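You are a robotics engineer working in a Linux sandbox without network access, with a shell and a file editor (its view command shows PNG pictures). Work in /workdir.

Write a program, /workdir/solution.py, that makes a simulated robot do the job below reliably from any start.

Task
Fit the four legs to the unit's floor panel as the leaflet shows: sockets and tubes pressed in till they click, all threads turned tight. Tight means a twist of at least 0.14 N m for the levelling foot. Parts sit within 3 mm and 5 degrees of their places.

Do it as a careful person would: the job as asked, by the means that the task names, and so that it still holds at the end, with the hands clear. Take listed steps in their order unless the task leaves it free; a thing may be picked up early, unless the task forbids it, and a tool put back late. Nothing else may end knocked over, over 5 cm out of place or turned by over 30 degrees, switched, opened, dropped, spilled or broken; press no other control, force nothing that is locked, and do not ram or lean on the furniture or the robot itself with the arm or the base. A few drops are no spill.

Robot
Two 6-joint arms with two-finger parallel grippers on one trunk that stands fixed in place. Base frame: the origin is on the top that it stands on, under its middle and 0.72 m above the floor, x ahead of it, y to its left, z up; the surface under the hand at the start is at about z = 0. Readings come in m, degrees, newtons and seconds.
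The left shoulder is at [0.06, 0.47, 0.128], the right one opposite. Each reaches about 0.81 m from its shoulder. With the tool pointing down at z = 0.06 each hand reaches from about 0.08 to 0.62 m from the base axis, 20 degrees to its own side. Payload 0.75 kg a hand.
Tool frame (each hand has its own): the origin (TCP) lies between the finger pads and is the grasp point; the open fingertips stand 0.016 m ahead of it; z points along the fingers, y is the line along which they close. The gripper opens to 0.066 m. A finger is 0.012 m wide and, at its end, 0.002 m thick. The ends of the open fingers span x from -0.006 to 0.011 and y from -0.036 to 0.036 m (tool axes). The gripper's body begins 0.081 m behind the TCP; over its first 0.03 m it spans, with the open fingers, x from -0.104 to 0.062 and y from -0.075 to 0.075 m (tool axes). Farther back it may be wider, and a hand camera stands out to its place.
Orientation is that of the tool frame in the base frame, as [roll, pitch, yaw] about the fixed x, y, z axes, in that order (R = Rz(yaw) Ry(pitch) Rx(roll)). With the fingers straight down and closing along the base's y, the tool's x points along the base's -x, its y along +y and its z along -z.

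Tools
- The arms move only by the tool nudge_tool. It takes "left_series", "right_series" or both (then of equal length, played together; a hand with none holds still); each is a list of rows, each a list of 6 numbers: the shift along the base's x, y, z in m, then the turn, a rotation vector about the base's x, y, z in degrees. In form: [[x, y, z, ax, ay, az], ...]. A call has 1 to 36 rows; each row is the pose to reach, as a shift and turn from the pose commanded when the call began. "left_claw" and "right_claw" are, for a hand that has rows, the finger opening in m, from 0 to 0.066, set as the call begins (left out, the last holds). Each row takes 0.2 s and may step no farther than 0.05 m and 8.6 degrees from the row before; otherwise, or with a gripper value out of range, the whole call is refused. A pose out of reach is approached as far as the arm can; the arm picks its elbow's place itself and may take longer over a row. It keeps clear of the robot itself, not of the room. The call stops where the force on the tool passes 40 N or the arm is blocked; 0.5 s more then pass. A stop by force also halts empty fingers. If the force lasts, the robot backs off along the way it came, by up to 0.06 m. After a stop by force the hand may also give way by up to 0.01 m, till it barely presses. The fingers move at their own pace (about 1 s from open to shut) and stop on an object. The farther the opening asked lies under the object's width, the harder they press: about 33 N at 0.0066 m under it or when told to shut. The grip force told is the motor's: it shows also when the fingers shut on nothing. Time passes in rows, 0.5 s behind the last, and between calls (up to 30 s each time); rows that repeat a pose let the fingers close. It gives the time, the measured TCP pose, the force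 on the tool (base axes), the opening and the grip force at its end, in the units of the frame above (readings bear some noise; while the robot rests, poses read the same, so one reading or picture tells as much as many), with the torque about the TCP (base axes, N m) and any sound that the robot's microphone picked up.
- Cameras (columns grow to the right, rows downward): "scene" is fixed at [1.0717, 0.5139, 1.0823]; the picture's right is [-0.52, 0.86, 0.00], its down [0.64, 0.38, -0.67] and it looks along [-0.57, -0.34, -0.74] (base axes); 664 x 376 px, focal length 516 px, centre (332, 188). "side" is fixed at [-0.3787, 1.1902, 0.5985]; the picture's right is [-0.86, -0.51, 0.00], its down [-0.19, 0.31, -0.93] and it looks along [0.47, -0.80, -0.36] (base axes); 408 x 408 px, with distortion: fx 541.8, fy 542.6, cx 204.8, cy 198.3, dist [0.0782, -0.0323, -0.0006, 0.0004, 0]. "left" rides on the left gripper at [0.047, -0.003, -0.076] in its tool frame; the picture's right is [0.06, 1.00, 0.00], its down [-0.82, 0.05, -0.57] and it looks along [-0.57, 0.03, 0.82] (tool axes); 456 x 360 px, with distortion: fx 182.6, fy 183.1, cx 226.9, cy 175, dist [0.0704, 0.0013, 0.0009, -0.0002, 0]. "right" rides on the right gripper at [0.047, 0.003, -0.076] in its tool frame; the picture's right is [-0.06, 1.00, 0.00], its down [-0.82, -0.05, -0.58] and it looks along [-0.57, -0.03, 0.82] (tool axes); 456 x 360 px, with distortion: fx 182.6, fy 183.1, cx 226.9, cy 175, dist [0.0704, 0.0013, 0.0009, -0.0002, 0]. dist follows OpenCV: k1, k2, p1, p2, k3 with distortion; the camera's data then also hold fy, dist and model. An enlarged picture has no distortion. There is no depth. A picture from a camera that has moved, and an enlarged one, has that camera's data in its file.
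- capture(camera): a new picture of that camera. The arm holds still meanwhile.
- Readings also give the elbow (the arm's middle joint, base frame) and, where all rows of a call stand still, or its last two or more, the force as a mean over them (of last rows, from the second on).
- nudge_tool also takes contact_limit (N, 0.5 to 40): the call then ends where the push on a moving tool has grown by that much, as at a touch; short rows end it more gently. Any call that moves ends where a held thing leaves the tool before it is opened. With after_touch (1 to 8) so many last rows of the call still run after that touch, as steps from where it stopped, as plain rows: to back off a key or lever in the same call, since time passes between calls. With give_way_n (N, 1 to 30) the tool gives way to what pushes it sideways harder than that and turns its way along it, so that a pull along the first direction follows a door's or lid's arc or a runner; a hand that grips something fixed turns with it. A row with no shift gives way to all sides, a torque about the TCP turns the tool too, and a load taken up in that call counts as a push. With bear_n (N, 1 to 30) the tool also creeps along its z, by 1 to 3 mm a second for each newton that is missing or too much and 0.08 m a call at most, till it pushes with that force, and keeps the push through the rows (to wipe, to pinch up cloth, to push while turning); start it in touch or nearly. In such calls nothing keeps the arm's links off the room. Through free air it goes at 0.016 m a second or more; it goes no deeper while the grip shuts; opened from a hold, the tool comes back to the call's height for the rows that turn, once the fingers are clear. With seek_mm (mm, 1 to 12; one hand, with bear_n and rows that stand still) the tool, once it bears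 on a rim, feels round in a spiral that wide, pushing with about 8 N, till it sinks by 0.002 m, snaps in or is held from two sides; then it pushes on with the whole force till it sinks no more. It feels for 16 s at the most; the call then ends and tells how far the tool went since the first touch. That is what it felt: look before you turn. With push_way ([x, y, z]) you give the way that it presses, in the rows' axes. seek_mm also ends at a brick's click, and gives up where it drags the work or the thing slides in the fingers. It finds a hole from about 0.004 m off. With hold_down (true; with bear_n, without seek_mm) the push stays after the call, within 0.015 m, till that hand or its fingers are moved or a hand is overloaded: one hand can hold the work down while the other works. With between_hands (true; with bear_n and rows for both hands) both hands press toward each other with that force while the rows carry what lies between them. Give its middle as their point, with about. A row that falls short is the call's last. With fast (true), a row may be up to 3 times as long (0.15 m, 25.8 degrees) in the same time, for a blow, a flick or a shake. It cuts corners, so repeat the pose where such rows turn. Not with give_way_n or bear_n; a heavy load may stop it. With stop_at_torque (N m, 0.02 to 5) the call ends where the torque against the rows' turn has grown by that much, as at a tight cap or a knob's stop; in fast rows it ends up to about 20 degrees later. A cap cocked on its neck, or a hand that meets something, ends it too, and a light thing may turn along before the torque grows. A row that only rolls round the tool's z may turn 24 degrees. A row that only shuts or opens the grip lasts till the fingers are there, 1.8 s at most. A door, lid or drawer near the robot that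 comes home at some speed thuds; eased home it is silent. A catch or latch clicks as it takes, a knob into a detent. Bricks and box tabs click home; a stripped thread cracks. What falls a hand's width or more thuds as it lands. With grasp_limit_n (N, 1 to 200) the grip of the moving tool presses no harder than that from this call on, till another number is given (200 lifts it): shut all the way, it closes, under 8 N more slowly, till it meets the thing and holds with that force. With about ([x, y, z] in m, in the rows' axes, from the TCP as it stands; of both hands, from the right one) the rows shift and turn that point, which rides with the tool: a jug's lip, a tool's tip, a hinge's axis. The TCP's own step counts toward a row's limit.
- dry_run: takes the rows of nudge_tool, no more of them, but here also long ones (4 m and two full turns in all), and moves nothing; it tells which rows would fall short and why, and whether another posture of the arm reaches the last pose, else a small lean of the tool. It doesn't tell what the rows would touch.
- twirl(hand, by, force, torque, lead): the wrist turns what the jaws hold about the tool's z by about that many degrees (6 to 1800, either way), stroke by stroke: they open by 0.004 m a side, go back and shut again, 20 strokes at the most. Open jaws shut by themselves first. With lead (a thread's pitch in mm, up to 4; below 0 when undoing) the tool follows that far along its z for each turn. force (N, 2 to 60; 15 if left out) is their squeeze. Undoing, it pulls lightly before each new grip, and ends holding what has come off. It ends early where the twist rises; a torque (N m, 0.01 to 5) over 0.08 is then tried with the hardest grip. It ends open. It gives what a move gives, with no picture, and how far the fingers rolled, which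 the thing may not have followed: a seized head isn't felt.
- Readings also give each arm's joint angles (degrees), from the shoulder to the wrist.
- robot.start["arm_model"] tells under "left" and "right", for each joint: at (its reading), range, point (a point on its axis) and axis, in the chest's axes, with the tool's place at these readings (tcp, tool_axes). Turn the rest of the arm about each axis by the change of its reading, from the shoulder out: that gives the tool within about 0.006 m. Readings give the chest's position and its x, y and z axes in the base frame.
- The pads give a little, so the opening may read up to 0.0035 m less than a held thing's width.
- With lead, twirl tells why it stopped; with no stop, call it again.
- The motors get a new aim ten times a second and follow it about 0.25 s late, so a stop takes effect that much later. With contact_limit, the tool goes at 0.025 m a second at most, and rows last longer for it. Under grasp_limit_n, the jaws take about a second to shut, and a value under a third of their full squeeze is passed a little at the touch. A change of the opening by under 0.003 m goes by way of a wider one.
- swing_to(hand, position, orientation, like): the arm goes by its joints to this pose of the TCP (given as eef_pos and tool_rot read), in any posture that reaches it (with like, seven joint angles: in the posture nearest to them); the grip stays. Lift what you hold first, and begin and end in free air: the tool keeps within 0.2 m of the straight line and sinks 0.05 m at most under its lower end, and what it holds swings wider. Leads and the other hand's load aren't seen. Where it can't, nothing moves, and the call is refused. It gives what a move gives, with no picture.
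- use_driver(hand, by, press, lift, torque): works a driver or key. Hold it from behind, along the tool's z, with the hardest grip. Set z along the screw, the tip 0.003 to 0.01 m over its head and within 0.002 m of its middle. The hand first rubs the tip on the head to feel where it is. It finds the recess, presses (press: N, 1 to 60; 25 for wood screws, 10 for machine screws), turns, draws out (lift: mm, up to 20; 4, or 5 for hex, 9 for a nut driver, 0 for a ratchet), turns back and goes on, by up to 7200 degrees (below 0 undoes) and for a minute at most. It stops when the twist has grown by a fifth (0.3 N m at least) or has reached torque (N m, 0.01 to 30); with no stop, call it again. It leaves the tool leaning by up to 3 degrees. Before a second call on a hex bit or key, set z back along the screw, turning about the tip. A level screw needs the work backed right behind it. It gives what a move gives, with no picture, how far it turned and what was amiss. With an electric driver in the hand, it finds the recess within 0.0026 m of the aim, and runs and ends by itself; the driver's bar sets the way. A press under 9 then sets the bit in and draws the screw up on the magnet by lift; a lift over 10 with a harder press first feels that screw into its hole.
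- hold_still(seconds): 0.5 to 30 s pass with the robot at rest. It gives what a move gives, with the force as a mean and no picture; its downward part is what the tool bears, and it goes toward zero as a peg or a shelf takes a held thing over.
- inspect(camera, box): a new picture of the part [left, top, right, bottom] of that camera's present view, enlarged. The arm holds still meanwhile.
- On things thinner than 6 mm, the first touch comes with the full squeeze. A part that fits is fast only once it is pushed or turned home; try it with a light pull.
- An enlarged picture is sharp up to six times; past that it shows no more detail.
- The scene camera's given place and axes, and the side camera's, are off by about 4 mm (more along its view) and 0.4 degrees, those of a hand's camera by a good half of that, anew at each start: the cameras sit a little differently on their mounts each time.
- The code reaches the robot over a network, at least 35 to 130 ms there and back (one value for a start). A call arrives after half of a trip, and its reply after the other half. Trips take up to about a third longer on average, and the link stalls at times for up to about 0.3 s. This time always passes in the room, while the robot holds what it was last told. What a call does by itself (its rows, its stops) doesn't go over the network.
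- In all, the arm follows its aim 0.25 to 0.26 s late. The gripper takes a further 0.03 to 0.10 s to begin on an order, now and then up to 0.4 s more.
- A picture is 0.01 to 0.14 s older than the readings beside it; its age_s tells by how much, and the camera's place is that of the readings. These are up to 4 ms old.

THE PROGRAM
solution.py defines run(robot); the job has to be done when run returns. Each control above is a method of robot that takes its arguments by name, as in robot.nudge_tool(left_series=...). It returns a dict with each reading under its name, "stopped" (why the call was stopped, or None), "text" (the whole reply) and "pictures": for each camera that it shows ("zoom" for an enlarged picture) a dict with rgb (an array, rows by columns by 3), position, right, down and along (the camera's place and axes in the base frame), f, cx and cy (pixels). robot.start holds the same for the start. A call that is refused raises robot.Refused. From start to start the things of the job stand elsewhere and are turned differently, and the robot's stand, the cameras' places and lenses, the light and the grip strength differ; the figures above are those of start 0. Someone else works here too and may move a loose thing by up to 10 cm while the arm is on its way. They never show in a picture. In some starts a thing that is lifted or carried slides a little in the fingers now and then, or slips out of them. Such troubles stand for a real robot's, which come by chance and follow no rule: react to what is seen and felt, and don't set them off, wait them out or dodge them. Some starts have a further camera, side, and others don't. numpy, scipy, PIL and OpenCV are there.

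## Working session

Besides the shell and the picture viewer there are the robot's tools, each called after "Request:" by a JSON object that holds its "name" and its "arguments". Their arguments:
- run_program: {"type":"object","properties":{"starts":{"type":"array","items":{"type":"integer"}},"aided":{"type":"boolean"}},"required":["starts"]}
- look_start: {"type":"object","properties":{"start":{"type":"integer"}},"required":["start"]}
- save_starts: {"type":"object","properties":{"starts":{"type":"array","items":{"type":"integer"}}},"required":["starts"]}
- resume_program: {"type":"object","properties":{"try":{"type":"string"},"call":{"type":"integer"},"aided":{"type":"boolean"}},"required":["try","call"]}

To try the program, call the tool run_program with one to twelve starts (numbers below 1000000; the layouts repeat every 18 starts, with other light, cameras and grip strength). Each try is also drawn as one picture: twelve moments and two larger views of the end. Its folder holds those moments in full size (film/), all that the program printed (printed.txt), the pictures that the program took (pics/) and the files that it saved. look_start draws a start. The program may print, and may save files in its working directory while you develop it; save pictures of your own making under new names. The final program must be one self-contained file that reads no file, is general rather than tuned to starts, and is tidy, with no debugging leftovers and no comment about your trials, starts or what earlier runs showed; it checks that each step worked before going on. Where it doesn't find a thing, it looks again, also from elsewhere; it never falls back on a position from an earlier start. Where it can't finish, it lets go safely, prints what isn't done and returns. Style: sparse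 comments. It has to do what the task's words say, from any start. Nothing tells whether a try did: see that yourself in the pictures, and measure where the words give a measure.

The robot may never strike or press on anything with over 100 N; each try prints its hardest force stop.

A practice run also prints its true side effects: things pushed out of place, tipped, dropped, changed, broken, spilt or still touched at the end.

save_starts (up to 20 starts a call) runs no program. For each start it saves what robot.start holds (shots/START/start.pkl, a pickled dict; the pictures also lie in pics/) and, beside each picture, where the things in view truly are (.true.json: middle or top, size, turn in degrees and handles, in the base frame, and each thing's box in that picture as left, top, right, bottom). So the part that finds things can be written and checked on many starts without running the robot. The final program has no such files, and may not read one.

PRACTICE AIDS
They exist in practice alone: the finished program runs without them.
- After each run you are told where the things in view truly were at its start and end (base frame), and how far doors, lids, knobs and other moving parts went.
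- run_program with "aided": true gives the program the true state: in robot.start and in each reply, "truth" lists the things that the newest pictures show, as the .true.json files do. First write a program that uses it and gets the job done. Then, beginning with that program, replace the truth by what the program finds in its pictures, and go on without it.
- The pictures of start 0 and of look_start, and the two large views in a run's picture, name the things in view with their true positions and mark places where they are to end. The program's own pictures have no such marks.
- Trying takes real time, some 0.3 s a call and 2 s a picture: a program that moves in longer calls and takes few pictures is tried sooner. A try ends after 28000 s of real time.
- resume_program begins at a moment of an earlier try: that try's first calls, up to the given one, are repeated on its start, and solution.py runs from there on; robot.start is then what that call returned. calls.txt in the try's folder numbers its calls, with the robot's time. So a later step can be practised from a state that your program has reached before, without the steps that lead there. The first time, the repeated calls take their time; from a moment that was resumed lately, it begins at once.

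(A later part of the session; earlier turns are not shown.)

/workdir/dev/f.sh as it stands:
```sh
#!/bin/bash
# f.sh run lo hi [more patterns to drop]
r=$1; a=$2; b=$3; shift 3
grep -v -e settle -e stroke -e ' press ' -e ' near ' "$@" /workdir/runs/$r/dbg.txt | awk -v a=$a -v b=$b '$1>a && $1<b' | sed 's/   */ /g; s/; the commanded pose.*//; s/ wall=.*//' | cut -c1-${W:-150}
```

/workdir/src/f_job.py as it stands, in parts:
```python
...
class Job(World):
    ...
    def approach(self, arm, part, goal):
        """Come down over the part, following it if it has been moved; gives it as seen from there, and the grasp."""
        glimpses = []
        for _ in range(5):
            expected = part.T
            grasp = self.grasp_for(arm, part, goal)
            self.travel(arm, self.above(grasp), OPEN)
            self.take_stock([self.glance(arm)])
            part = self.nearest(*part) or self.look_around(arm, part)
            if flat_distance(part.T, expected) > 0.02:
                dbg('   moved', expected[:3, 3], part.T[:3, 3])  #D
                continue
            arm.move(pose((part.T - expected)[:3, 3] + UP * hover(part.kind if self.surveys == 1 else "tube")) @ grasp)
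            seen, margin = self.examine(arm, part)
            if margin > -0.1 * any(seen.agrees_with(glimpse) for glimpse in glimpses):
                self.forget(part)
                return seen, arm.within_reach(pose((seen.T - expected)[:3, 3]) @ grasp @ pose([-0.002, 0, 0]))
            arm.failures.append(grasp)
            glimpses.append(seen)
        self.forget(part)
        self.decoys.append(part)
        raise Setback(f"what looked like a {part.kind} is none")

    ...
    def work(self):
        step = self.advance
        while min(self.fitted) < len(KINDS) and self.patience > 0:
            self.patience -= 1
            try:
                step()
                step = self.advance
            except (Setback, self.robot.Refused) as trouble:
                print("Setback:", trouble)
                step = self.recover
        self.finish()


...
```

Request:
{"name": "run_program", "arguments": {"starts": [14420,14592,14554,14535,14612,16201,16221,16241,16261,16281,16301,16321], "aided": true}}

```text
start 14420: the program ran to its end; ended at 863 s after 427 calls; force stops 0; side effects: none; picture: runs/026_start14420/film.png
truly, at the start (base frame, m): unit floor panel middle [0.319, 0.052, 0.009], turned -90.0 degrees; leg socket middle [0.466, 0.418, 0.02], turned 139.0 degrees; leg tube middle [0.348, 0.331, 0.045], turned -91.0 degrees; levelling foot middle [0.37, 0.431, 0.018], turned 2.0 degrees; leg socket middle [0.095, -0.084, 0.02], turned -72.0 degrees; leg tube middle [0.267, -0.177, 0.045], turned -168.0 degrees; levelling foot middle [0.101, 0.03, 0.018], turned 55.0 degrees; leg socket middle [0.258, 0.3, 0.02], turned -75.0 degrees; leg tube middle [0.158, 0.283, 0.045], turned -135.0 degrees; levelling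 foot middle [0.244, 0.39, 0.018], turned 166.0 degrees; leg socket middle [0.606, -0.279, 0.02], turned 92.0 degrees; leg tube middle [0.155, -0.239, 0.045], turned 172.0 degrees; levelling foot middle [0.258, -0.359, 0.018], turned 124.0 degrees; leaflet middle [0.581, 0.071, 0.092], turned -83.0 degrees
truly, at the end (base frame, m): unit floor panel middle [0.319, 0.052, 0.009], turned -90.0 degrees; leg socket middle [0.466, 0.418, 0.02], turned 139.0 degrees; leg tube middle [0.444, 0.552, 0.045], turned 74.0 degrees; levelling foot middle [0.37, 0.431, 0.018], turned 2.0 degrees; leg socket middle [0.095, -0.084, 0.02], turned -72.0 degrees; leg tube middle [0.267, -0.177, 0.045], turned -168.0 degrees; levelling foot middle [0.101, 0.03, 0.018], turned 55.0 degrees; leg socket middle [0.351, 0.657, 0.02], turned -106.0 degrees; leg tube middle [0.158, 0.283, 0.045], turned -135.0 degrees; levelling foot middle [0.245, 0.395, 0.018], turned 164.0 degrees; leg socket middle [0.606, -0.279, 0.02], turned 92.0 degrees; leg tube middle [0.155, -0.239, 0.045], turned 172.0 degrees; levelling foot middle [0.258, -0.359, 0.018], turned 124.0 degrees; cross divider middle [0.315, -0.51, 0.027], turned 0.0 degrees; spoon rest middle [0.235, -0.438, 0.025], turned 0.0 degrees; spoon rest middle [0.327, -0.438, 0.025], turned 0.0 degrees

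start 14592: the program ran to its end; ended at 961 s after 442 calls; force stops 0; side effects: none; picture: runs/026_start14592/film.png
truly, at the start (base frame, m): unit floor panel middle [0.351, 0.02, 0.009], turned -88.0 degrees; leg socket middle [0.11, 0.3, 0.02], turned 73.0 degrees; leg tube middle [0.588, 0.406, 0.045], turned -175.0 degrees; levelling foot middle [0.446, 0.33, 0.018], turned 37.0 degrees; leg socket middle [0.059, -0.134, 0.02], turned 131.0 degrees; leg tube middle [0.566, -0.291, 0.045], turned -121.0 degrees; levelling foot middle [0.128, 0.165, 0.018], turned -149.0 degrees; leg socket middle [0.28, 0.44, 0.02], turned 99.0 degrees; leg tube middle [0.37, 0.476, 0.045], turned -129.0 degrees; levelling foot middle [0.342, 0.312, 0.018], turned -8.0 degrees; leg socket middle [0.21, -0.328, 0.02], turned -112.0 degrees; leg tube middle [0.34, -0.308, 0.045], turned -110.0 degrees; levelling foot middle [0.294, -0.226, 0.018], turned -56.0 degrees; leaflet middle [0.591, 0.057, 0.092], turned -90.0 degrees
truly, at the end (base frame, m): unit floor panel middle [0.351, 0.02, 0.009], turned -88.0 degrees; leg socket middle [0.481, 0.648, 0.02], turned -79.0 degrees; leg tube middle [0.588, 0.406, 0.045], turned -175.0 degrees; levelling foot middle [0.446, 0.33, 0.018], turned 37.0 degrees; leg socket middle [0.059, -0.134, 0.02], turned 131.0 degrees; leg tube middle [0.566, -0.291, 0.045], turned -121.0 degrees; levelling foot middle [0.125, 0.166, 0.018], turned -149.0 degrees; leg socket middle [0.28, 0.44, 0.02], turned 99.0 degrees; leg tube middle [0.37, 0.476, 0.045], turned -129.0 degrees; levelling foot middle [0.336, 0.27, 0.018], turned -5.0 degrees; leg socket middle [0.21, -0.328, 0.02], turned -112.0 degrees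; leg tube middle [0.34, -0.308, 0.045], turned -110.0 degrees; levelling foot middle [0.294, -0.226, 0.018], turned -56.0 degrees; cross divider middle [0.315, -0.51, 0.027], turned 0.0 degrees; spoon rest middle [0.235, -0.438, 0.025], turned 0.0 degrees; spoon rest middle [0.327, -0.438, 0.025], turned 0.0 degrees

start 14554: the program ran to its end; ended at 892 s after 444 calls; force stops 0; side effects: none; picture: runs/026_start14554/film.png
truly, at the start (base frame, m): unit floor panel middle [0.346, 0.021, 0.009], turned -89.0 degrees; leg socket middle [0.555, 0.35, 0.02], turned -66.0 degrees; leg tube middle [0.316, 0.257, 0.045], turned -88.0 degrees; levelling foot middle [0.118, 0.343, 0.018], turned 156.0 degrees; leg socket middle [0.499, -0.267, 0.02], turned -31.0 degrees; leg tube middle [0.371, -0.312, 0.045], turned -167.0 degrees; levelling foot middle [0.252, -0.285, 0.018], turned -65.0 degrees; leg socket middle [0.285, 0.465, 0.02], turned -72.0 degrees; leg tube middle [0.132, 0.245, 0.045], turned -16.0 degrees; levelling foot middle [0.113, 0.164, 0.018], turned 51.0 degrees; leg socket middle [0.099, 0.015, 0.02], turned -55.0 degrees; leg tube middle [0.498, -0.399, 0.045], turned -22.0 degrees; levelling foot middle [0.248, -0.373, 0.018], turned -92.0 degrees; spoon rest middle [0.327, -0.438, 0.025], turned 0.0 degrees; spoon rest middle [0.419, -0.438, 0.025], turned 0.0 degrees; leaflet middle [0.596, 0.057, 0.092], turned -95.0 degrees
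truly, at the end (base frame, m): unit floor panel middle [0.346, 0.021, 0.009], turned -89.0 degrees; leg socket middle [0.555, 0.35, 0.02], turned -66.0 degrees; leg tube middle [0.314, 0.325, 0.019], turned 89.0 degrees; levelling foot middle [0.418, 0.678, 0.018], turned 168.0 degrees; leg socket middle [0.499, -0.267, 0.02], turned -31.0 degrees; leg tube middle [0.371, -0.312, 0.045], turned -167.0 degrees; levelling foot middle [0.252, -0.285, 0.018], turned -65.0 degrees; leg socket middle [0.456, 0.506, 0.02], turned 131.0 degrees; leg tube middle [0.132, 0.245, 0.045], turned -16.0 degrees; levelling foot middle [0.113, 0.164, 0.018], turned 51.0 degrees; leg socket middle [0.215, 0.041, 0.027], turned -176.0 degrees; leg tube middle [0.498, -0.399, 0.045], turned -22.0 degrees; levelling foot middle [0.248, -0.373, 0.018], turned -92.0 degrees; cross divider middle [0.315, -0.51, 0.027], turned 0.0 degrees; spoon rest middle [0.235, -0.438, 0.025], turned 0.0 degrees; spoon rest middle [0.327, -0.438, 0.025], turned 0.0 degrees

start 14535: the program ran to its end; ended at 1171 s after 1653 calls; force stops 0; side effects: none; picture: runs/026_start14535/film.png
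truly, at the start (base frame, m): unit floor panel middle [0.281, 0.119, 0.009], turned -164.0 degrees; leg socket middle [0.25, 0.348, 0.02], turned 40.0 degrees; leg tube middle [0.144, 0.334, 0.045], turned -76.0 degrees; levelling foot middle [0.367, 0.353, 0.018], turned 79.0 degrees; leg socket middle [0.068, -0.191, 0.02], turned 116.0 degrees; leg tube middle [0.374, -0.161, 0.045], turned -120.0 degrees; levelling foot middle [0.249, -0.131, 0.018], turned 107.0 degrees; leg socket middle [0.233, 0.486, 0.02], turned 138.0 degrees; leg tube middle [0.152, 0.551, 0.055], turned 120.0 degrees; levelling foot middle [0.448, 0.47, 0.018], turned 152.0 degrees; leg socket middle [0.523, -0.281, 0.02], turned 83.0 degrees; leg tube middle [0.461, -0.126, 0.045], turned -48.0 degrees; levelling foot middle [0.159, -0.131, 0.018], turned -133.0 degrees; cross divider middle [0.315, -0.454, 0.027], turned 0.0 degrees; cross divider middle [0.315, -0.41, 0.027], turned 0.0 degrees; spoon rest middle [0.419, -0.338, 0.025], turned 0.0 degrees
truly, at the end (base frame, m): unit floor panel middle [0.281, 0.119, 0.009], turned -164.0 degrees; leg socket middle [0.25, 0.348, 0.02], turned 40.0 degrees; leg tube middle [0.144, 0.334, 0.045], turned -76.0 degrees; levelling foot middle [0.367, 0.353, 0.018], turned 79.0 degrees; leg socket middle [0.068, -0.191, 0.02], turned 116.0 degrees; leg tube middle [0.374, -0.161, 0.045], turned -120.0 degrees; levelling foot middle [0.249, -0.131, 0.018], turned 107.0 degrees; leg socket middle [0.233, 0.486, 0.02], turned 138.0 degrees; leg tube middle [0.168, 0.564, 0.045], turned 133.0 degrees; levelling foot middle [0.448, 0.47, 0.018], turned 152.0 degrees; leg socket middle [0.075, -0.008, 0.025], turned -85.0 degrees; leg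 tube middle [0.461, -0.126, 0.045], turned -48.0 degrees; levelling foot middle [0.159, -0.131, 0.018], turned -133.0 degrees; cross divider middle [0.315, -0.454, 0.027], turned 0.0 degrees; cross divider middle [0.315, -0.41, 0.027], turned 0.0 degrees; spoon rest middle [0.235, -0.338, 0.025], turned 0.0 degrees

start 14612: the program ran to its end; ended at 1366 s after 710 calls; force stops 0; side effects: none; picture: runs/026_start14612/film.png
truly, at the start (base frame, m): unit floor panel middle [0.353, -0.029, 0.009], turned -86.0 degrees; leg socket middle [0.16, 0.266, 0.02], turned -139.0 degrees; leg tube middle [0.472, 0.23, 0.045], turned 48.0 degrees; levelling foot middle [0.353, 0.287, 0.018], turned -59.0 degrees; leg socket middle [0.391, -0.317, 0.02], turned 157.0 degrees; leg tube middle [0.21, -0.283, 0.045], turned 74.0 degrees; levelling foot middle [0.534, -0.339, 0.018], turned -28.0 degrees; leg socket middle [0.124, 0.353, 0.02], turned 144.0 degrees; leg tube middle [0.27, 0.222, 0.045], turned 132.0 degrees; levelling foot middle [0.391, 0.413, 0.018], turned -107.0 degrees; leg socket middle [0.441, -0.406, 0.02], turned -73.0 degrees; leg tube middle [0.222, -0.436, 0.045], turned -114.0 degrees; levelling foot middle [0.107, -0.293, 0.018], turned -157.0 degrees; spoon rest middle [0.419, -0.488, 0.025], turned 0.0 degrees; spoon rest middle [0.327, -0.488, 0.025], turned 0.0 degrees; cross divider middle [0.315, -0.56, 0.027], turned 0.0 degrees
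truly, at the end (base frame, m): unit floor panel middle [0.353, -0.029, 0.009], turned -86.0 degrees; leg socket middle [0.274, -0.065, 0.038], turned -71.0 degrees; leg tube middle [0.472, 0.23, 0.045], turned 48.0 degrees; levelling foot middle [0.353, 0.287, 0.018], turned -59.0 degrees; leg socket middle [0.384, -0.322, 0.02], turned 158.0 degrees; leg tube middle [0.21, -0.283, 0.045], turned 74.0 degrees; levelling foot middle [0.184, -0.131, 0.018], turned -159.0 degrees; leg socket middle [0.124, 0.353, 0.02], turned 144.0 degrees; leg tube middle [0.27, 0.222, 0.045], turned 132.0 degrees; levelling foot middle [0.391, 0.413, 0.018], turned -107.0 degrees; leg socket middle [0.508, -0.358, 0.025], turned 134.0 degrees; leg tube middle [0.222, -0.436, 0.045], turned -114.0 degrees; levelling foot middle [0.107, -0.293, 0.018], turned -157.0 degrees; spoon rest middle [0.235, -0.488, 0.025], turned 0.0 degrees; spoon rest middle [0.327, -0.488, 0.025], turned 0.0 degrees; cross divider middle [0.315, -0.56, 0.027], turned 0.0 degrees

start 16201: the program ran to its end; ended at 967 s after 533 calls; force stops 0; side effects: none; picture: runs/026_start16201/film.png
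truly, at the start (base frame, m): unit floor panel middle [0.353, 0.048, 0.009], turned -93.0 degrees; leg socket middle [0.049, 0.281, 0.02], turned 16.0 degrees; leg tube middle [0.363, 0.46, 0.045], turned 91.0 degrees; levelling foot middle [0.426, 0.298, 0.018], turned 110.0 degrees; leg socket middle [0.346, -0.324, 0.02], turned -109.0 degrees; leg tube middle [0.403, -0.245, 0.045], turned 160.0 degrees; levelling foot middle [0.293, -0.198, 0.018], turned 133.0 degrees; leg socket middle [0.182, 0.408, 0.02], turned 11.0 degrees; leg tube middle [0.219, 0.313, 0.045], turned -36.0 degrees; levelling foot middle [0.298, 0.342, 0.018], turned 167.0 degrees; leg socket middle [0.082, -0.275, 0.02], turned -109.0 degrees; leg tube middle [0.5, -0.378, 0.045], turned -49.0 degrees; levelling foot middle [0.172, -0.05, 0.018], turned -177.0 degrees; spoon rest middle [0.419, -0.438, 0.025], turned 0.0 degrees; spoon rest middle [0.327, -0.438, 0.025], turned 0.0 degrees; cross divider middle [0.315, -0.51, 0.027], turned 0.0 degrees
truly, at the end (base frame, m): unit floor panel middle [0.353, 0.048, 0.009], turned -93.0 degrees; leg socket middle [0.049, 0.281, 0.02], turned 16.0 degrees; leg tube middle [0.363, 0.46, 0.045], turned 91.0 degrees; levelling foot middle [0.426, 0.298, 0.018], turned 110.0 degrees; leg socket middle [0.346, -0.324, 0.02], turned -109.0 degrees; leg tube middle [0.403, -0.245, 0.045], turned 160.0 degrees; levelling foot middle [0.293, -0.198, 0.018], turned 133.0 degrees; leg socket middle [0.182, 0.408, 0.02], turned 11.0 degrees; leg tube middle [0.219, 0.313, 0.045], turned -36.0 degrees; levelling foot middle [0.298, 0.342, 0.018], turned 167.0 degrees; leg socket middle [0.105, -0.136, 0.02], turned -174.0 degrees; leg tube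 middle [0.5, -0.378, 0.045], turned -49.0 degrees; levelling foot middle [0.173, -0.045, 0.018], turned -177.0 degrees; cross divider middle [0.315, -0.51, 0.027], turned 0.0 degrees; spoon rest middle [0.235, -0.438, 0.025], turned 0.0 degrees; spoon rest middle [0.327, -0.438, 0.025], turned 0.0 degrees

start 16221: the program ran to its end; ended at 819 s after 404 calls; force stops 0; side effects: none; picture: runs/026_start16221/film.png
truly, at the start (base frame, m): unit floor panel middle [0.311, -0.005, 0.009], turned -92.0 degrees; leg socket middle [0.286, 0.397, 0.02], turned -16.0 degrees; leg tube middle [0.352, 0.269, 0.045], turned 170.0 degrees; levelling foot middle [0.146, 0.272, 0.018], turned 78.0 degrees; leg socket middle [0.302, -0.421, 0.02], turned -96.0 degrees; leg tube middle [0.517, -0.447, 0.045], turned -141.0 degrees; levelling foot middle [0.439, -0.325, 0.018], turned -129.0 degrees; leg socket middle [0.24, 0.287, 0.02], turned 137.0 degrees; leg tube middle [0.43, 0.284, 0.045], turned 71.0 degrees; levelling foot middle [0.595, 0.279, 0.018], turned 168.0 degrees; leg socket middle [0.265, -0.314, 0.02], turned -132.0 degrees; leg tube middle [0.115, -0.297, 0.045], turned 148.0 degrees; levelling foot middle [0.379, -0.237, 0.018], turned -9.0 degrees; leaflet middle [0.597, -0.024, 0.092], turned -91.0 degrees; spoon rest middle [0.327, -0.488, 0.025], turned 0.0 degrees; spoon rest middle [0.235, -0.488, 0.025], turned 0.0 degrees
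truly, at the end (base frame, m): unit floor panel middle [0.311, -0.005, 0.009], turned -92.0 degrees; leg socket middle [0.286, 0.397, 0.02], turned -16.0 degrees; leg tube middle [0.352, 0.269, 0.045], turned 170.0 degrees; levelling foot middle [0.146, 0.272, 0.018], turned 78.0 degrees; leg socket middle [0.302, -0.421, 0.02], turned -96.0 degrees; leg tube middle [0.517, -0.447, 0.045], turned -141.0 degrees; levelling foot middle [0.439, -0.325, 0.018], turned -129.0 degrees; leg socket middle [0.24, 0.287, 0.02], turned 137.0 degrees; leg tube middle [0.43, 0.284, 0.045], turned 71.0 degrees; levelling foot middle [0.595, 0.279, 0.018], turned 168.0 degrees; leg socket middle [0.309, 0.456, 0.025], turned -114.0 degrees; levelling foot middle [0.379, -0.237, 0.018], turned -9.0 degrees; spoon rest middle [0.235, -0.488, 0.025], turned 0.0 degrees; spoon rest middle [0.327, -0.488, 0.025], turned 0.0 degrees; cross divider middle [0.315, -0.56, 0.027], turned 0.0 degrees; cross divider middle [0.315, -0.604, 0.027], turned 0.0 degrees

start 16241: the program ran to its end; ended at 927 s after 456 calls; force stops 0; side effects: none; picture: runs/026_start16241/film.png
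truly, at the start (base frame, m): unit floor panel middle [0.293, 0.021, 0.009], turned -1.0 degrees; leg socket middle [0.207, 0.218, 0.02], turned -9.0 degrees; leg tube middle [0.412, 0.484, 0.045], turned 38.0 degrees; levelling foot middle [0.299, 0.351, 0.018], turned -128.0 degrees; leg socket middle [0.348, -0.343, 0.02], turned -68.0 degrees; leg tube middle [0.172, -0.324, 0.045], turned 1.0 degrees; levelling foot middle [0.462, -0.203, 0.018], turned -35.0 degrees; leg socket middle [0.548, 0.343, 0.02], turned -91.0 degrees; leg tube middle [0.295, 0.473, 0.045], turned 31.0 degrees; levelling foot middle [0.388, 0.306, 0.018], turned -92.0 degrees; leg socket middle [0.454, -0.338, 0.02], turned 114.0 degrees; leg tube middle [0.305, -0.153, 0.045], turned -125.0 degrees; levelling foot middle [0.262, -0.291, 0.018], turned 23.0 degrees; leaflet middle [0.608, 0.031, 0.092], turned -91.0 degrees; spoon rest middle [0.327, -0.438, 0.025], turned 0.0 degrees; spoon rest middle [0.235, -0.438, 0.025], turned 0.0 degrees
truly, at the end (base frame, m): unit floor panel middle [0.293, 0.021, 0.009], turned -1.0 degrees; leg socket middle [0.207, 0.218, 0.02], turned -9.0 degrees; leg tube middle [0.412, 0.484, 0.045], turned 38.0 degrees; levelling foot middle [0.299, 0.351, 0.018], turned -128.0 degrees; leg socket middle [0.292, 0.07, 0.038], turned -128.0 degrees; leg tube middle [0.172, -0.324, 0.045], turned 1.0 degrees; levelling foot middle [0.462, -0.203, 0.018], turned -35.0 degrees; leg socket middle [0.548, 0.343, 0.02], turned -91.0 degrees; leg tube middle [0.408, 0.601, 0.045], turned -103.0 degrees; levelling foot middle [0.388, 0.306, 0.018], turned -92.0 degrees; leg socket middle [0.358, -0.24, 0.02], turned -24.0 degrees; leg tube middle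 [0.305, -0.153, 0.045], turned -125.0 degrees; levelling foot middle [0.262, -0.291, 0.018], turned 23.0 degrees; cross divider middle [0.315, -0.51, 0.027], turned 0.0 degrees; spoon rest middle [0.327, -0.438, 0.025], turned 0.0 degrees; spoon rest middle [0.235, -0.438, 0.025], turned 0.0 degrees

start 16261: the program ran to its end; ended at 844 s after 415 calls; force stops 0; side effects: none; picture: runs/026_start16261/film.png
truly, at the start (base frame, m): unit floor panel middle [0.254, 0.037, 0.009], turned 87.0 degrees; leg socket middle [0.385, 0.362, 0.02], turned 154.0 degrees; leg tube middle [0.456, 0.258, 0.045], turned 16.0 degrees; levelling foot middle [0.259, 0.346, 0.018], turned -138.0 degrees; leg socket middle [0.437, -0.17, 0.02], turned -10.0 degrees; leg tube middle [0.561, -0.238, 0.045], turned 93.0 degrees; levelling foot middle [0.26, -0.354, 0.018], turned 94.0 degrees; leg socket middle [0.13, 0.294, 0.02], turned 125.0 degrees; leg tube middle [0.447, 0.102, 0.045], turned -101.0 degrees; levelling foot middle [0.476, 0.381, 0.018], turned 179.0 degrees; leg socket middle [0.257, -0.254, 0.02], turned 93.0 degrees; leg tube middle [0.401, -0.304, 0.045], turned -43.0 degrees; levelling foot middle [0.143, -0.238, 0.018], turned 50.0 degrees; leaflet middle [0.601, 0.039, 0.092], turned -90.0 degrees; spoon rest middle [0.235, -0.438, 0.025], turned 0.0 degrees; spoon rest middle [0.327, -0.438, 0.025], turned 0.0 degrees
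truly, at the end (base frame, m): unit floor panel middle [0.254, 0.037, 0.009], turned 87.0 degrees; leg socket middle [0.395, 0.551, 0.02], turned 16.0 degrees; leg tube middle [0.456, 0.258, 0.045], turned 16.0 degrees; levelling foot middle [0.259, 0.346, 0.018], turned -138.0 degrees; leg socket middle [0.437, -0.17, 0.02], turned -10.0 degrees; leg tube middle [0.561, -0.238, 0.045], turned 93.0 degrees; levelling foot middle [0.26, -0.354, 0.018], turned 94.0 degrees; leg socket middle [0.13, 0.294, 0.02], turned 125.0 degrees; leg tube middle [0.447, 0.102, 0.045], turned -101.0 degrees; levelling foot middle [0.253, 0.053, 0.036], turned 104.0 degrees; leg socket middle [0.257, -0.254, 0.02], turned 93.0 degrees; leg tube middle [0.401, -0.304, 0.045], turned -43.0 degrees; levelling foot middle [0.143, -0.238, 0.018], turned 50.0 degrees; cross divider middle [0.315, -0.51, 0.027], turned 0.0 degrees; spoon rest middle [0.327, -0.438, 0.025], turned 0.0 degrees; spoon rest middle [0.235, -0.438, 0.025], turned 0.0 degrees

start 16281: the program ran to its end; ended at 825 s after 417 calls; force stops 0; side effects: none; picture: runs/026_start16281/film.png
truly, at the start (base frame, m): unit floor panel middle [0.281, 0.119, 0.009], turned -164.0 degrees; leg socket middle [0.25, 0.348, 0.02], turned 40.0 degrees; leg tube middle [0.144, 0.334, 0.045], turned -76.0 degrees; levelling foot middle [0.367, 0.353, 0.018], turned 79.0 degrees; leg socket middle [0.068, -0.191, 0.02], turned 116.0 degrees; leg tube middle [0.374, -0.161, 0.045], turned -120.0 degrees; levelling foot middle [0.249, -0.131, 0.018], turned 107.0 degrees; leg socket middle [0.233, 0.486, 0.02], turned 138.0 degrees; leg tube middle [0.152, 0.551, 0.055], turned 121.0 degrees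; levelling foot middle [0.448, 0.47, 0.018], turned 152.0 degrees; leg socket middle [0.523, -0.281, 0.02], turned 83.0 degrees; leg tube middle [0.461, -0.126, 0.045], turned -48.0 degrees; levelling foot middle [0.159, -0.131, 0.018], turned -133.0 degrees; leaflet middle [0.599, 0.14, 0.092], turned -90.0 degrees; spoon rest middle [0.327, -0.338, 0.025], turned 0.0 degrees; spoon rest middle [0.235, -0.338, 0.025], turned 0.0 degrees
truly, at the end (base frame, m): unit floor panel middle [0.281, 0.119, 0.009], turned -164.0 degrees; leg socket middle [0.25, 0.348, 0.02], turned 40.0 degrees; leg tube middle [0.144, 0.334, 0.045], turned -76.0 degrees; levelling foot middle [0.367, 0.353, 0.018], turned 79.0 degrees; leg socket middle [0.282, 0.118, 0.038], turned 125.0 degrees; leg tube middle [0.374, -0.161, 0.045], turned -120.0 degrees; levelling foot middle [0.249, -0.131, 0.018], turned 107.0 degrees; leg socket middle [0.233, 0.486, 0.02], turned 138.0 degrees; leg tube middle [0.169, 0.564, 0.045], turned 138.0 degrees; levelling foot middle [0.448, 0.47, 0.018], turned 152.0 degrees; leg socket middle [0.387, 0.562, 0.02], turned -64.0 degrees; leg tube middle [0.461, -0.126, 0.045], turned -48.0 degrees; levelling foot middle [0.408, 0.665, 0.018], turned 19.0 degrees; cross divider middle [0.315, -0.454, 0.027], turned 0.0 degrees; cross divider middle [0.315, -0.41, 0.027], turned 0.0 degrees; spoon rest middle [0.235, -0.338, 0.025], turned 0.0 degrees

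start 16301: the program ran to its end; ended at 855 s after 409 calls; force stops 0; side effects: none; picture: runs/026_start16301/film.png
truly, at the start (base frame, m): unit floor panel middle [0.333, 0.001, 0.009], turned -85.0 degrees; leg socket middle [0.266, 0.277, 0.02], turned 94.0 degrees; leg tube middle [0.147, 0.182, 0.045], turned -47.0 degrees; levelling foot middle [0.516, 0.272, 0.018], turned 116.0 degrees; leg socket middle [0.549, -0.409, 0.02], turned -123.0 degrees; leg tube middle [0.423, -0.229, 0.045], turned -173.0 degrees; levelling foot middle [0.302, -0.345, 0.018], turned -101.0 degrees; leg socket middle [0.184, 0.365, 0.02], turned -49.0 degrees; leg tube middle [0.408, 0.332, 0.045], turned -64.0 degrees; levelling foot middle [0.28, 0.376, 0.018], turned -69.0 degrees; leg socket middle [0.073, -0.325, 0.02], turned -175.0 degrees; leg tube middle [0.485, -0.314, 0.045], turned -167.0 degrees; levelling foot middle [0.35, -0.252, 0.018], turned -77.0 degrees; leaflet middle [0.599, -0.01, 0.092], turned -90.0 degrees; spoon rest middle [0.327, -0.488, 0.025], turned 0.0 degrees; spoon rest middle [0.235, -0.488, 0.025], turned 0.0 degrees
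truly, at the end (base frame, m): unit floor panel middle [0.333, 0.001, 0.009], turned -85.0 degrees; leg socket middle [0.261, 0.302, 0.02], turned 102.0 degrees; leg tube middle [0.147, 0.182, 0.045], turned -47.0 degrees; levelling foot middle [0.516, 0.272, 0.018], turned 116.0 degrees; leg socket middle [0.549, -0.409, 0.02], turned -123.0 degrees; leg tube middle [0.423, -0.229, 0.045], turned -173.0 degrees; levelling foot middle [0.165, -0.015, 0.018], turned 87.0 degrees; leg socket middle [0.439, 0.552, 0.02], turned -165.0 degrees; leg tube middle [0.486, 0.409, 0.045], turned -33.0 degrees; levelling foot middle [0.28, 0.376, 0.018], turned -69.0 degrees; leg socket middle [0.073, -0.325, 0.02], turned -175.0 degrees; leg tube middle [0.485, -0.314, 0.045], turned -167.0 degrees; levelling foot middle [0.35, -0.252, 0.018], turned -77.0 degrees; spoon rest middle [0.235, -0.488, 0.025], turned 0.0 degrees; spoon rest middle [0.327, -0.488, 0.025], turned 0.0 degrees; cross divider middle [0.315, -0.56, 0.027], turned 0.0 degrees

start 16321: the program ran to its end; ended at 920 s after 460 calls; force stops 0; side effects: none; picture: runs/026_start16321/film.png
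truly, at the start (base frame, m): unit floor panel middle [0.337, 0.02, 0.009], turned 92.0 degrees; leg socket middle [0.293, 0.348, 0.02], turned -164.0 degrees; leg tube middle [0.163, 0.313, 0.045], turned 84.0 degrees; levelling foot middle [0.444, 0.466, 0.018], turned 138.0 degrees; leg socket middle [0.178, -0.228, 0.02], turned 158.0 degrees; leg tube middle [0.147, 0.044, 0.045], turned 99.0 degrees; levelling foot middle [0.253, -0.373, 0.018], turned -85.0 degrees; leg socket middle [0.073, 0.097, 0.02], turned 90.0 degrees; leg tube middle [0.367, 0.278, 0.045], turned -61.0 degrees; levelling foot middle [0.074, 0.325, 0.018], turned 116.0 degrees; leg socket middle [0.359, -0.228, 0.02], turned 107.0 degrees; leg tube middle [0.542, -0.299, 0.045], turned -101.0 degrees; levelling foot middle [0.415, -0.324, 0.018], turned -102.0 degrees; leaflet middle [0.595, 0.074, 0.092], turned -94.0 degrees; spoon rest middle [0.327, -0.438, 0.025], turned 0.0 degrees; spoon rest middle [0.235, -0.438, 0.025], turned 0.0 degrees
truly, at the end (base frame, m): unit floor panel middle [0.337, 0.02, 0.009], turned 92.0 degrees; leg socket middle [0.293, 0.348, 0.02], turned -164.0 degrees; leg tube middle [0.163, 0.313, 0.045], turned 84.0 degrees; levelling foot middle [0.444, 0.466, 0.018], turned 138.0 degrees; leg socket middle [0.159, -0.155, 0.02], turned 18.0 degrees; leg tube middle [0.14, 0.042, 0.045], turned 130.0 degrees; levelling foot middle [0.119, -0.051, 0.018], turned 90.0 degrees; leg socket middle [0.255, -0.227, 0.02], turned -131.0 degrees; leg tube middle [0.367, 0.278, 0.045], turned -61.0 degrees; levelling foot middle [0.074, 0.325, 0.018], turned 116.0 degrees; leg socket middle [0.361, -0.228, 0.02], turned 106.0 degrees; leg tube middle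 [0.542, -0.299, 0.045], turned -101.0 degrees; levelling foot middle [0.415, -0.324, 0.018], turned -102.0 degrees; cross divider middle [0.315, -0.51, 0.027], turned 0.0 degrees; spoon rest middle [0.235, -0.438, 0.025], turned 0.0 degrees; spoon rest middle [0.327, -0.438, 0.025], turned 0.0 degrees
```

```bash
cd /workdir/dev; for d in ../runs/026*; do echo -n "${d: -5}: "; grep -e DROP -e '!!' -e TIME $d/dbg.txt | grep -v -e 'test drop' -e 'next' | sed 's/ !! / /; s/Setback: //; s/ \[.*//; s/what looked like/wll/' | cut -c1-60 | head -14 | tr '\n' '|'; echo; done
```

```text
14420: 74 DROP socket -20|143 RIGHTED socket 69|146 the left arm was stopped: stopped in row 21 (left hand):|217 DROP tube -35|305 RIGHTED tube 88|308 DROP tube -20|411 RIGHTED tube 103|427 Not fitted at the corner near (0.40, -0.09): socket, tub|427 Not fitted at the corner near (0.40, 0.19): socket, tube|427 Not fitted at the corner near (0.24, 0.19): socket, tube|427 Not fitted at the corner near (0.24, -0.09): socket, tub|
14535: 72 DROP socket 35|142 RIGHTED socket 70|145 DROP socket 20|211 RIGHTED socket 66|214 DROP socket -50|340 the left arm can't reach the place|413 the left arm can't reach the place|487 the right arm can't reach the place|565 the left arm can't reach the place|640 the right arm can't reach the place|717 the left arm can't reach the place|791 the right arm can't reach the place|869 the left arm can't reach the place|946 the right arm can't reach the place|
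14554: 73 DROP socket 35|143 RIGHTED socket 70|144 the right arm was stopped: stopped in row 8 (right hand)|217 DROP socket 50|286 RIGHTED socket 69|324 DROP foot -35|429 RIGHTED foot 105|444 Not fitted at the corner near (0.43, -0.12): socket, tub|444 Not fitted at the corner near (0.42, 0.16): socket, tube|444 Not fitted at the corner near (0.26, 0.16): socket, tube|444 Not fitted at the corner near (0.27, -0.12): socket, tub|
14592: 73 DROP socket 35|163 RIGHTED socket 90|187 DROP foot 35|295 RIGHTED foot 108|298 DROP foot -20|427 RIGHTED foot 129|442 Not fitted at the corner near (0.44, -0.12): socket, tub|442 Not fitted at the corner near (0.43, 0.16): socket, tube|442 Not fitted at the corner near (0.27, 0.15): socket, tube|442 Not fitted at the corner near (0.28, -0.13): socket, tub|
14612: 73 DROP socket 20|162 RIGHTED socket 89|186 DROP foot 35|292 RIGHTED foot 106|317 DROP socket 10|710 Not fitted at the corner near (0.44, -0.16): socket, tub|710 Not fitted at the corner near (0.42, 0.12): socket, tube|710 Not fitted at the corner near (0.26, 0.10): socket, tube|710 Not fitted at the corner near (0.28, -0.17): socket, tub|
16201: 72 DROP socket 20|406 RIGHTED socket 334|409 DROP socket -35|517 RIGHTED socket 108|533 Not fitted at the corner near (0.28, 0.19): socket, tube|533 Not fitted at the corner near (0.26, -0.09): socket, tub|533 Not fitted at the corner near (0.42, -0.09): socket, tub|533 Not fitted at the corner near (0.44, 0.19): socket, tube|
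16221: 73 DROP socket -35|207 RIGHTED socket 134|210 DROP socket -50|283 the right arm was stopped: stopped in row 10 (right hand|393 RIGHTED socket 183|396 the left arm was stopped: stopped in row 8 (left hand): |404 Not fitted at the corner near (0.23, 0.14): socket, tube|404 Not fitted at the corner near (0.23, -0.14): socket, tub|404 Not fitted at the corner near (0.39, -0.15): socket, tub|404 Not fitted at the corner near (0.39, 0.13): socket, tube|
16241: 72 DROP socket 20|142 RIGHTED socket 70|166 DROP tube -35|285 RIGHTED tube 119|312 DROP socket -20|440 RIGHTED socket 128|456 Not fitted at the corner near (0.43, 0.10): socket, tube|456 Not fitted at the corner near (0.15, 0.11): socket, tube|456 Not fitted at the corner near (0.15, -0.05): socket, tub|456 Not fitted at the corner near (0.43, -0.06): socket, tub|
16261: 73 DROP socket 20|161 RIGHTED socket 88|164 DROP socket 35|269 RIGHTED socket 105|294 DROP foot -50|398 RIGHTED foot 104|415 Not fitted at the corner near (0.18, 0.18): socket, tube|415 Not fitted at the corner near (0.16, -0.10): socket, tub|415 Not fitted at the corner near (0.32, -0.11): socket, tub|415 Not fitted at the corner near (0.34, 0.17): socket, tube|
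16281: 82 DROP socket 20|192 RIGHTED socket 110|217 DROP foot -35|305 RIGHTED foot 88|332 DROP socket -10|402 RIGHTED socket 70|417 Not fitted at the corner near (0.40, 0.23): socket, tube|417 Not fitted at the corner near (0.13, 0.16): socket, tube|417 Not fitted at the corner near (0.17, 0.00): socket, tube|417 Not fitted at the corner near (0.44, 0.08): socket, tube|
16301: 73 DROP socket 50|143 RIGHTED socket 70|168 DROP tube -10|274 RIGHTED tube 106|299 DROP foot 50|390 RIGHTED foot 91|409 Not fitted at the corner near (0.42, -0.13): socket, tub|409 Not fitted at the corner near (0.40, 0.15): socket, tube|409 Not fitted at the corner near (0.24, 0.13): socket, tube|409 Not fitted at the corner near (0.26, -0.14): socket, tub|
16321: 72 DROP socket -10|202 RIGHTED socket 130|226 DROP foot 50|351 RIGHTED foot 125|377 DROP socket 20|445 RIGHTED socket 68|460 Not fitted at the corner near (0.43, -0.12): socket, tub|460 Not fitted at the corner near (0.42, 0.16): socket, tube|460 Not fitted at the corner near (0.26, 0.16): socket, tube|460 Not fitted at the corner near (0.27, -0.12): socket, tub|
```

```bash
cd /workdir/dev; grep -h "was stopped" ../runs/026*/dbg.txt | cut -c1-260; W=130 ./f.sh 026_start14612 375 470 -e lower -e gripped -e survey; echo;  W=130 ./f.sh 026_start16201 130 410 -e lower -e gripped -e survey -e 'held fit' | head -60
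```

```text
146 !! Setback: the left arm was stopped: stopped in row 21 (left hand): the held thing left the tool; the commanded pose is now the measured one
144 !! Setback: the right arm was stopped: stopped in row 8 (right hand): the held thing left the tool; the commanded pose is now the measured one
283 !! Setback: the right arm was stopped: stopped in row 10 (right hand): the held thing left the tool; the commanded pose is now the measured one
396 !! Setback: the left arm was stopped: stopped in row 8 (left hand): the held thing left the tool; the commanded pose is now the measured one
378 CK socket [ 0.5 -0.34] right 3 right t=769
380 option cost 0.06 of 0.06 32 polar [52.96 0.37 0.04 27.96 0. 0. ]
384 table fit socket [-0.07 0.32 4.7 ] tilt 101 0.22
385 option cost 9.78 of 9.78 0.0 polar [16.51 0.48 0.03 5.53 -1.2 10.48]
390 option cost 10.37 of 10.37 0 polar [ 77.8 0.46 0.03 -62.76 8.51 4.37]
392 held fit [32.9 0.18 5.39] [-0.68 0.18 -0.14 -0.23 -0.08 -0.17] 0.27 0.042
399 CK socket [ 0.14 -0.02] right 3 right t=836
401 option cost 0.19 of 0.19 32 polar [ 52.96 0.37 0.04 -28.94 0. 0. ]
405 table fit socket [ 0.11 -0.12 4.53] tilt 101 0.22
406 option cost 7.68 of 7.68 0.0 polar [ 78.1 0.46 0.03 116.86 25.55 12.83]
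412 option cost 10.33 of 10.33 0 polar [ 78.17 0.45 0.03 57.17 23.29 -15.22]
414 held fit [-25.87 0.14 14.54] [ 1.48 0.14 -0.78 -0.23 0.25 -0.03] 0.30 0.042
419 CK socket [ 0.14 -0.02] right 3 right t=873
421 option cost 0.19 of 0.19 32 polar [ 52.96 0.37 0.04 -28.93 0. 0. ]
425 table fit socket [-1.14 1.16 4.77] tilt 101 0.21
426 option cost 7.37 of 7.37 0.0 polar [ 78.37 0.45 0.03 56.85 24.13 -15.48]
431 option cost 10.34 of 10.34 0 polar [ 15.55 0.45 0.03 -60.36 -24.33 -13.73]
434 held fit [-25.53 0.06 14.53] [ 1.73 0.06 0.81 1.24 0.72 -0.41] 0.30 0.042
440 CK socket [ 0.5 -0.36] right 3 right t=917
442 option cost 0.08 of 0.08 32 polar [52.96 0.37 0.04 26.06 0. 0. ]
446 table fit socket [ 0.29 -0.63 4.57] tilt 101 0.21
447 option cost 6.43 of 6.43 0.0 polar [ 15.63 0.45 0.03 -60.6 -32.65 -18.79]
452 option cost 10.34 of 10.34 0 polar [ 15.74 0.45 0.03 -60.97 -32.1 -17.98]
454 held fit [-24.55 -0.2 20.52] [ 1.31 -0.2 1.43 1.2 1.29 0.38] 0.30 0.042
461 CK socket [ 0.5 -0.36] right 3 right t=952
463 option cost 0.08 of 0.08 32 polar [52.96 0.37 0.04 26.06 0. 0. ]
467 table fit socket [0.76 0.35 4.73] tilt 101 0.22
468 option cost 6.42 of 6.42 0.0 polar [ 15.74 0.45 0.03 -60.8 -32.91 -18.56]

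133 CK socket [ 0.16 -0.09] right 1 right t=232
135 option cost 0.13 of 0.13 32 polar [62. 0.44 0.04 9.89 0. 0. ]
139 table fit socket [-1.52 -3.1 5.13] tilt 165 0.15
140 option cost 13.19 of 13.19 0.0 polar [74.72 0.39 0.03 3.21 -0.79 39.15]
146 option cost 10.25 of 10.25 0 polar [ 82.45 0.33 0.03 7.43 3.44 -26. ]
153 CK socket [ 0.1 -0.13] right 1 right t=295
155 option cost 0.04 of 0.04 32 polar [62. 0.44 0.04 2.85 0. 0. ]
159 table fit socket [-0.4 -1.33 4.58] tilt 101 0.22
160 option cost 11.78 of 11.78 0.0 polar [ 82.97 0.35 0.03 7.29 1.91 -15.83]
166 option cost 10.26 of 10.26 0 polar [ 82.82 0.35 0.03 7.19 2.13 -16.88]
174 CK socket [ 0.1 -0.13] right 1 right t=328
176 option cost 0.04 of 0.04 32 polar [62. 0.44 0.04 2.85 0. 0. ]
180 table fit socket [0.02 0.2 4.57] tilt 101 0.22
181 option cost 11.77 of 11.77 0.0 polar [ 82.84 0.35 0.03 6.97 1.82 -16.04]
186 option cost 10.27 of 10.27 0 polar [ 82.88 0.35 0.03 7.49 2.11 -16.9 ]
193 CK socket [ 0.1 -0.13] right 1 right t=358
195 option cost 0.04 of 0.04 32 polar [62. 0.44 0.04 2.86 0. 0. ]
199 table fit socket [0.71 0.14 4.57] tilt 101 0.22
200 option cost 11.77 of 11.77 0.0 polar [ 82.73 0.35 0.03 7.34 2. -15.93]
205 option cost 10.25 of 10.25 0 polar [ 82.83 0.35 0.03 7.19 2.1 -16.71]
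213 CK socket [ 0.1 -0.13] right 1 right t=389
215 option cost 0.04 of 0.04 32 polar [62. 0.44 0.04 2.86 0. 0. ]
219 table fit socket [-0.33 1.01 4.54] tilt 101 0.22
220 option cost 11.78 of 11.78 0.0 polar [ 82.9 0.35 0.03 6.74 1.8 -15.9 ]
225 option cost 10.26 of 10.26 0 polar [ 82.86 0.35 0.03 7.51 2.11 -16.84]
235 CK socket [ 0.1 -0.13] right 1 right t=425
237 option cost 0.04 of 0.04 32 polar [62. 0.44 0.04 2.86 0. 0. ]
241 table fit socket [ 0.68 -1.21 4.34] tilt 101 0.22
242 option cost 11.79 of 11.79 0.0 polar [ 82.79 0.36 0.03 7.2 1.91 -15.8 ]
247 option cost 10.28 of 10.28 0 polar [ 82.86 0.35 0.03 7.43 2.13 -16.99]
256 CK socket [ 0.1 -0.13] right 1 right t=458
258 option cost 0.04 of 0.04 32 polar [62. 0.44 0.04 2.86 0. 0. ]
262 table fit socket [0.05 0.86 4.7 ] tilt 101 0.22
263 option cost 11.77 of 11.77 0.0 polar [ 82.86 0.35 0.03 7.51 2.09 -15.91]
268 option cost 10.25 of 10.25 0 polar [ 82.82 0.35 0.03 7.28 2.12 -16.8 ]
275 CK socket [ 0.1 -0.13] right 1 right t=489
277 option cost 0.04 of 0.04 32 polar [62. 0.44 0.04 2.86 0. 0. ]
281 table fit socket [-0.14 -1.57 4.66] tilt 101 0.22
282 option cost 11.78 of 11.78 0.0 polar [ 82.93 0.35 0.03 7.52 1.91 -15.85]
287 option cost 10.28 of 10.28 0 polar [ 82.86 0.35 0.03 7.41 2.14 -17.05]
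297 CK socket [ 0.1 -0.13] right 1 right t=524
299 option cost 0.04 of 0.04 32 polar [62. 0.44 0.04 2.86 0. 0. ]
303 table fit socket [-0.39 -0.47 4.68] tilt 101 0.21
304 option cost 11.77 of 11.77 0.0 polar [ 82.89 0.35 0.03 7.06 1.84 -15.91]
309 option cost 10.27 of 10.27 0 polar [ 82.84 0.35 0.03 7.26 2.13 -16.94]
316 CK socket [ 0.1 -0.13] right 1 right t=556
318 option cost 0.04 of 0.04 32 polar [62. 0.44 0.04 2.86 0. 0. ]
322 table fit socket [-0.16 1.03 4.64] tilt 101 0.22
323 option cost 11.78 of 11.78 0.0 polar [ 82.89 0.35 0.03 7.05 1.86 -15.72]
328 option cost 10.26 of 10.26 0 polar [ 82.85 0.35 0.03 7.24 2.11 -16.78]
337 CK socket [ 0.1 -0.13] right 1 right t=591
339 option cost 0.04 of 0.04 32 polar [62. 0.44 0.04 2.86 0. 0. ]
343 table fit socket [-0.41 2.07 4.75] tilt 101 0.21
344 option cost 11.78 of 11.78 0.0 polar [ 82.94 0.35 0.03 6.9 1.82 -15.86]
349 option cost 10.27 of 10.27 0 polar [ 82.85 0.35 0.03 7.44 2.13 -17. ]
357 CK socket [ 0.1 -0.13] right 1 right t=623
359 option cost 0.04 of 0.04 32 polar [62. 0.44 0.04 2.87 0. 0. ]
363 table fit socket [-0.1 0.34 4.74] tilt 101 0.22
364 option cost 11.77 of 11.77 0.0 polar [ 82.85 0.35 0.03 6.81 1.84 -15.75]
369 option cost 10.30 of 10.30 0 polar [ 82.31 0.35 0.03 -7.62 -2.2 -17.18]
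```

```bash
cd /workdir/dev; W=130 ./f.sh 026_start16221 130 400 -e lower -e survey -e 'held fit'; W=130 ./f.sh 026_start14420 134 220 -e lower -e survey -e 'held fit'
```

```text
134 CK socket [ 0.16 -0.24] right 1 right t=236
136 option cost 0.00 of 0.00 32 polar [63.21 0.37 0.04 0.79 0. 0. ]
140 table fit socket [ 1.13 -1.85 -0.25] tilt 179 0.20
141 option cost 12.84 of 12.84 0.0 polar [ 64.22 0.25 0.03 67.43 50.56 -19.8 ]
144 gripped 0.0508 [ 0.1 -0.87 -0.43] 23.8
146 option cost 10.32 of 10.32 0 polar [ 68.27 0.47 0.05 -53.11 21.02 15.68]
157 CK socket [ 0.22 -0.04] right 1 right t=312
159 option cost 0.00 of 0.00 32 polar [63.21 0.37 0.04 4.81 0. 0. ]
161 moved [ 0.22 -0.04 0.02] [ 0.22 -0.02 0.02]
163 option cost 0.00 of 0.00 32 polar [63.21 0.37 0.04 6.09 0. 0. ]
167 table fit socket [-0.58 -0.2 3.8 ] tilt 101 0.22
168 option cost 7.20 of 7.20 0.0 polar [ 70.42 0.47 0.05 9.17 4.32 -28.31]
171 gripped 0.0414 [-0.36 0.67 0.53] 23.4
173 option cost 10.32 of 10.32 0 polar [ 70.4 0.46 0.05 -55.44 -22.83 -15.75]
180 CK socket [ 0.22 -0.04] right 1 right t=350
182 option cost 0.00 of 0.00 32 polar [63.2 0.37 0.04 4.81 0. 0. ]
186 table fit socket [-1.22 -0.37 4.02] tilt 101 0.22
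187 option cost 6.43 of 6.43 0.0 polar [ 70.68 0.46 0.05 -55.72 -31.3 -21.04]
190 gripped 0.0416 [-0.7 0.33 0.16] 24.5
192 option cost 1.29 of 1.29 0 polar [ 57.71 0.47 0.05 -57.69 44.98 28.43]
199 CK socket [ 0.31 -0.07] right 1 right t=386
201 option cost 0.00 of 0.00 32 polar [63.2 0.37 0.04 -6.41 0. 0. ]
205 table fit socket [-1.71 0.09 0.08] tilt 0 0.30
207 gripped 0.0418 [ 0.3 -0.16 -0.71] 24.2
207 !! RIGHTED socket 134
210 DROP socket -50 [ 0.24 -0.13 0.16]
210 !! Setback: test drop
269 CK socket [ 0.11 -0.12] right 2 right t=512
271 option cost 0.03 of 0.03 32 polar [44.9 0.46 0.04 21.1 0. 0. ]
275 table fit socket [-1.64 -2.27 -0.74] tilt 179 0.22
276 option cost 13.46 of 13.46 0.0 polar [ 82.17 0.36 0.03 105.33 50.91 14.19]
279 gripped 0.051 [ 0.72 -0.59 0.26] 24.0
281 option cost 10.41 of 10.41 0 polar [ 78.47 0.43 0.03 -63.3 23.74 11.85]
283 !! Setback: the right arm was stopped: stopped in row 10 (right hand): the held thing left the tool
344 CK socket [ 0.08 -0.06] right 2 right t=679
346 option cost 1.86 of 1.86 32 polar [44.9 0.46 0.04 -4.52 -0.79 -9.97]
350 table fit socket [ 1.54 1.44 -0.79] tilt 179 0.22
351 option cost 13.87 of 13.87 0.0 polar [ 86.15 0.41 0.03 106.76 43.64 13.41]
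354 gripped 0.0508 [1.58 0.82 0.1 ] 23.7
356 option cost 10.59 of 10.59 0 polar [ 67.92 0.46 0.05 -97.93 35.17 -4.89]
364 CK socket [ 0.22 -0.04] left 0 left t=748
367 option cost 0.00 of 0.00 32 polar [-62.64 0.37 0.04 -10.68 0. 0. ]
371 table fit socket [ 0.09 -1.45 3.85] tilt 101 0.22
372 option cost 6.38 of 6.38 0.0 polar [-72.99 0.52 0.05 43.05 25.82 -27.31]
375 gripped 0.0412 [-1.27 1.25 -0.7 ] 24.0
377 option cost 7.17 of 7.17 0 polar [-2.58 0.4 0.04 2.56 -2.34 48.29]
385 CK socket [0.46 0.45] left 0 left t=791
387 option cost 0.01 of 0.01 32 polar [-62.64 0.37 0.04 -16.22 0. 0. ]
391 table fit socket [-0.48 0.16 0.44] tilt 0 0.29
393 gripped 0.0412 [-0.55 -0.24 0.59] 24.0
393 !! RIGHTED socket 183
395 option cost 0.00 of 0.00 0 polar [-5.28 0.46 0.04 1.08 0.15 0.18]
396 !! Setback: the left arm was stopped: stopped in row 8 (left hand): the held thing left the tool
137 option cost 0.19 of 0.19 32 polar [-56.62 0.33 0.04 -14.73 0. 0. ]
141 table fit socket [ 0.27 -1.04 -0.9 ] tilt 1 0.29
143 gripped 0.0407 [ 0.31 0.03 -0.13] 30.9
143 !! RIGHTED socket 69
145 option cost 0.00 of 0.00 0 polar [23.86 0.34 0.03 1.13 0.05 -0.44]
146 !! Setback: the left arm was stopped: stopped in row 21 (left hand): the held thing left the tool
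206 CK tube [0.36 0.33] left 2 left t=376
208 option cost 0.14 of 0.14 0 polar [-25.63 0.33 0.05 30. 0. 0. ]
212 table fit tube [ 3.42 -0.36 -1.83] tilt 0 0.32
214 gripped 0.0372 [ 0.63 -0.42 0.06] 30.8
217 DROP tube -35 [0.25 0.19 0.16]
217 !! Setback: test drop
```

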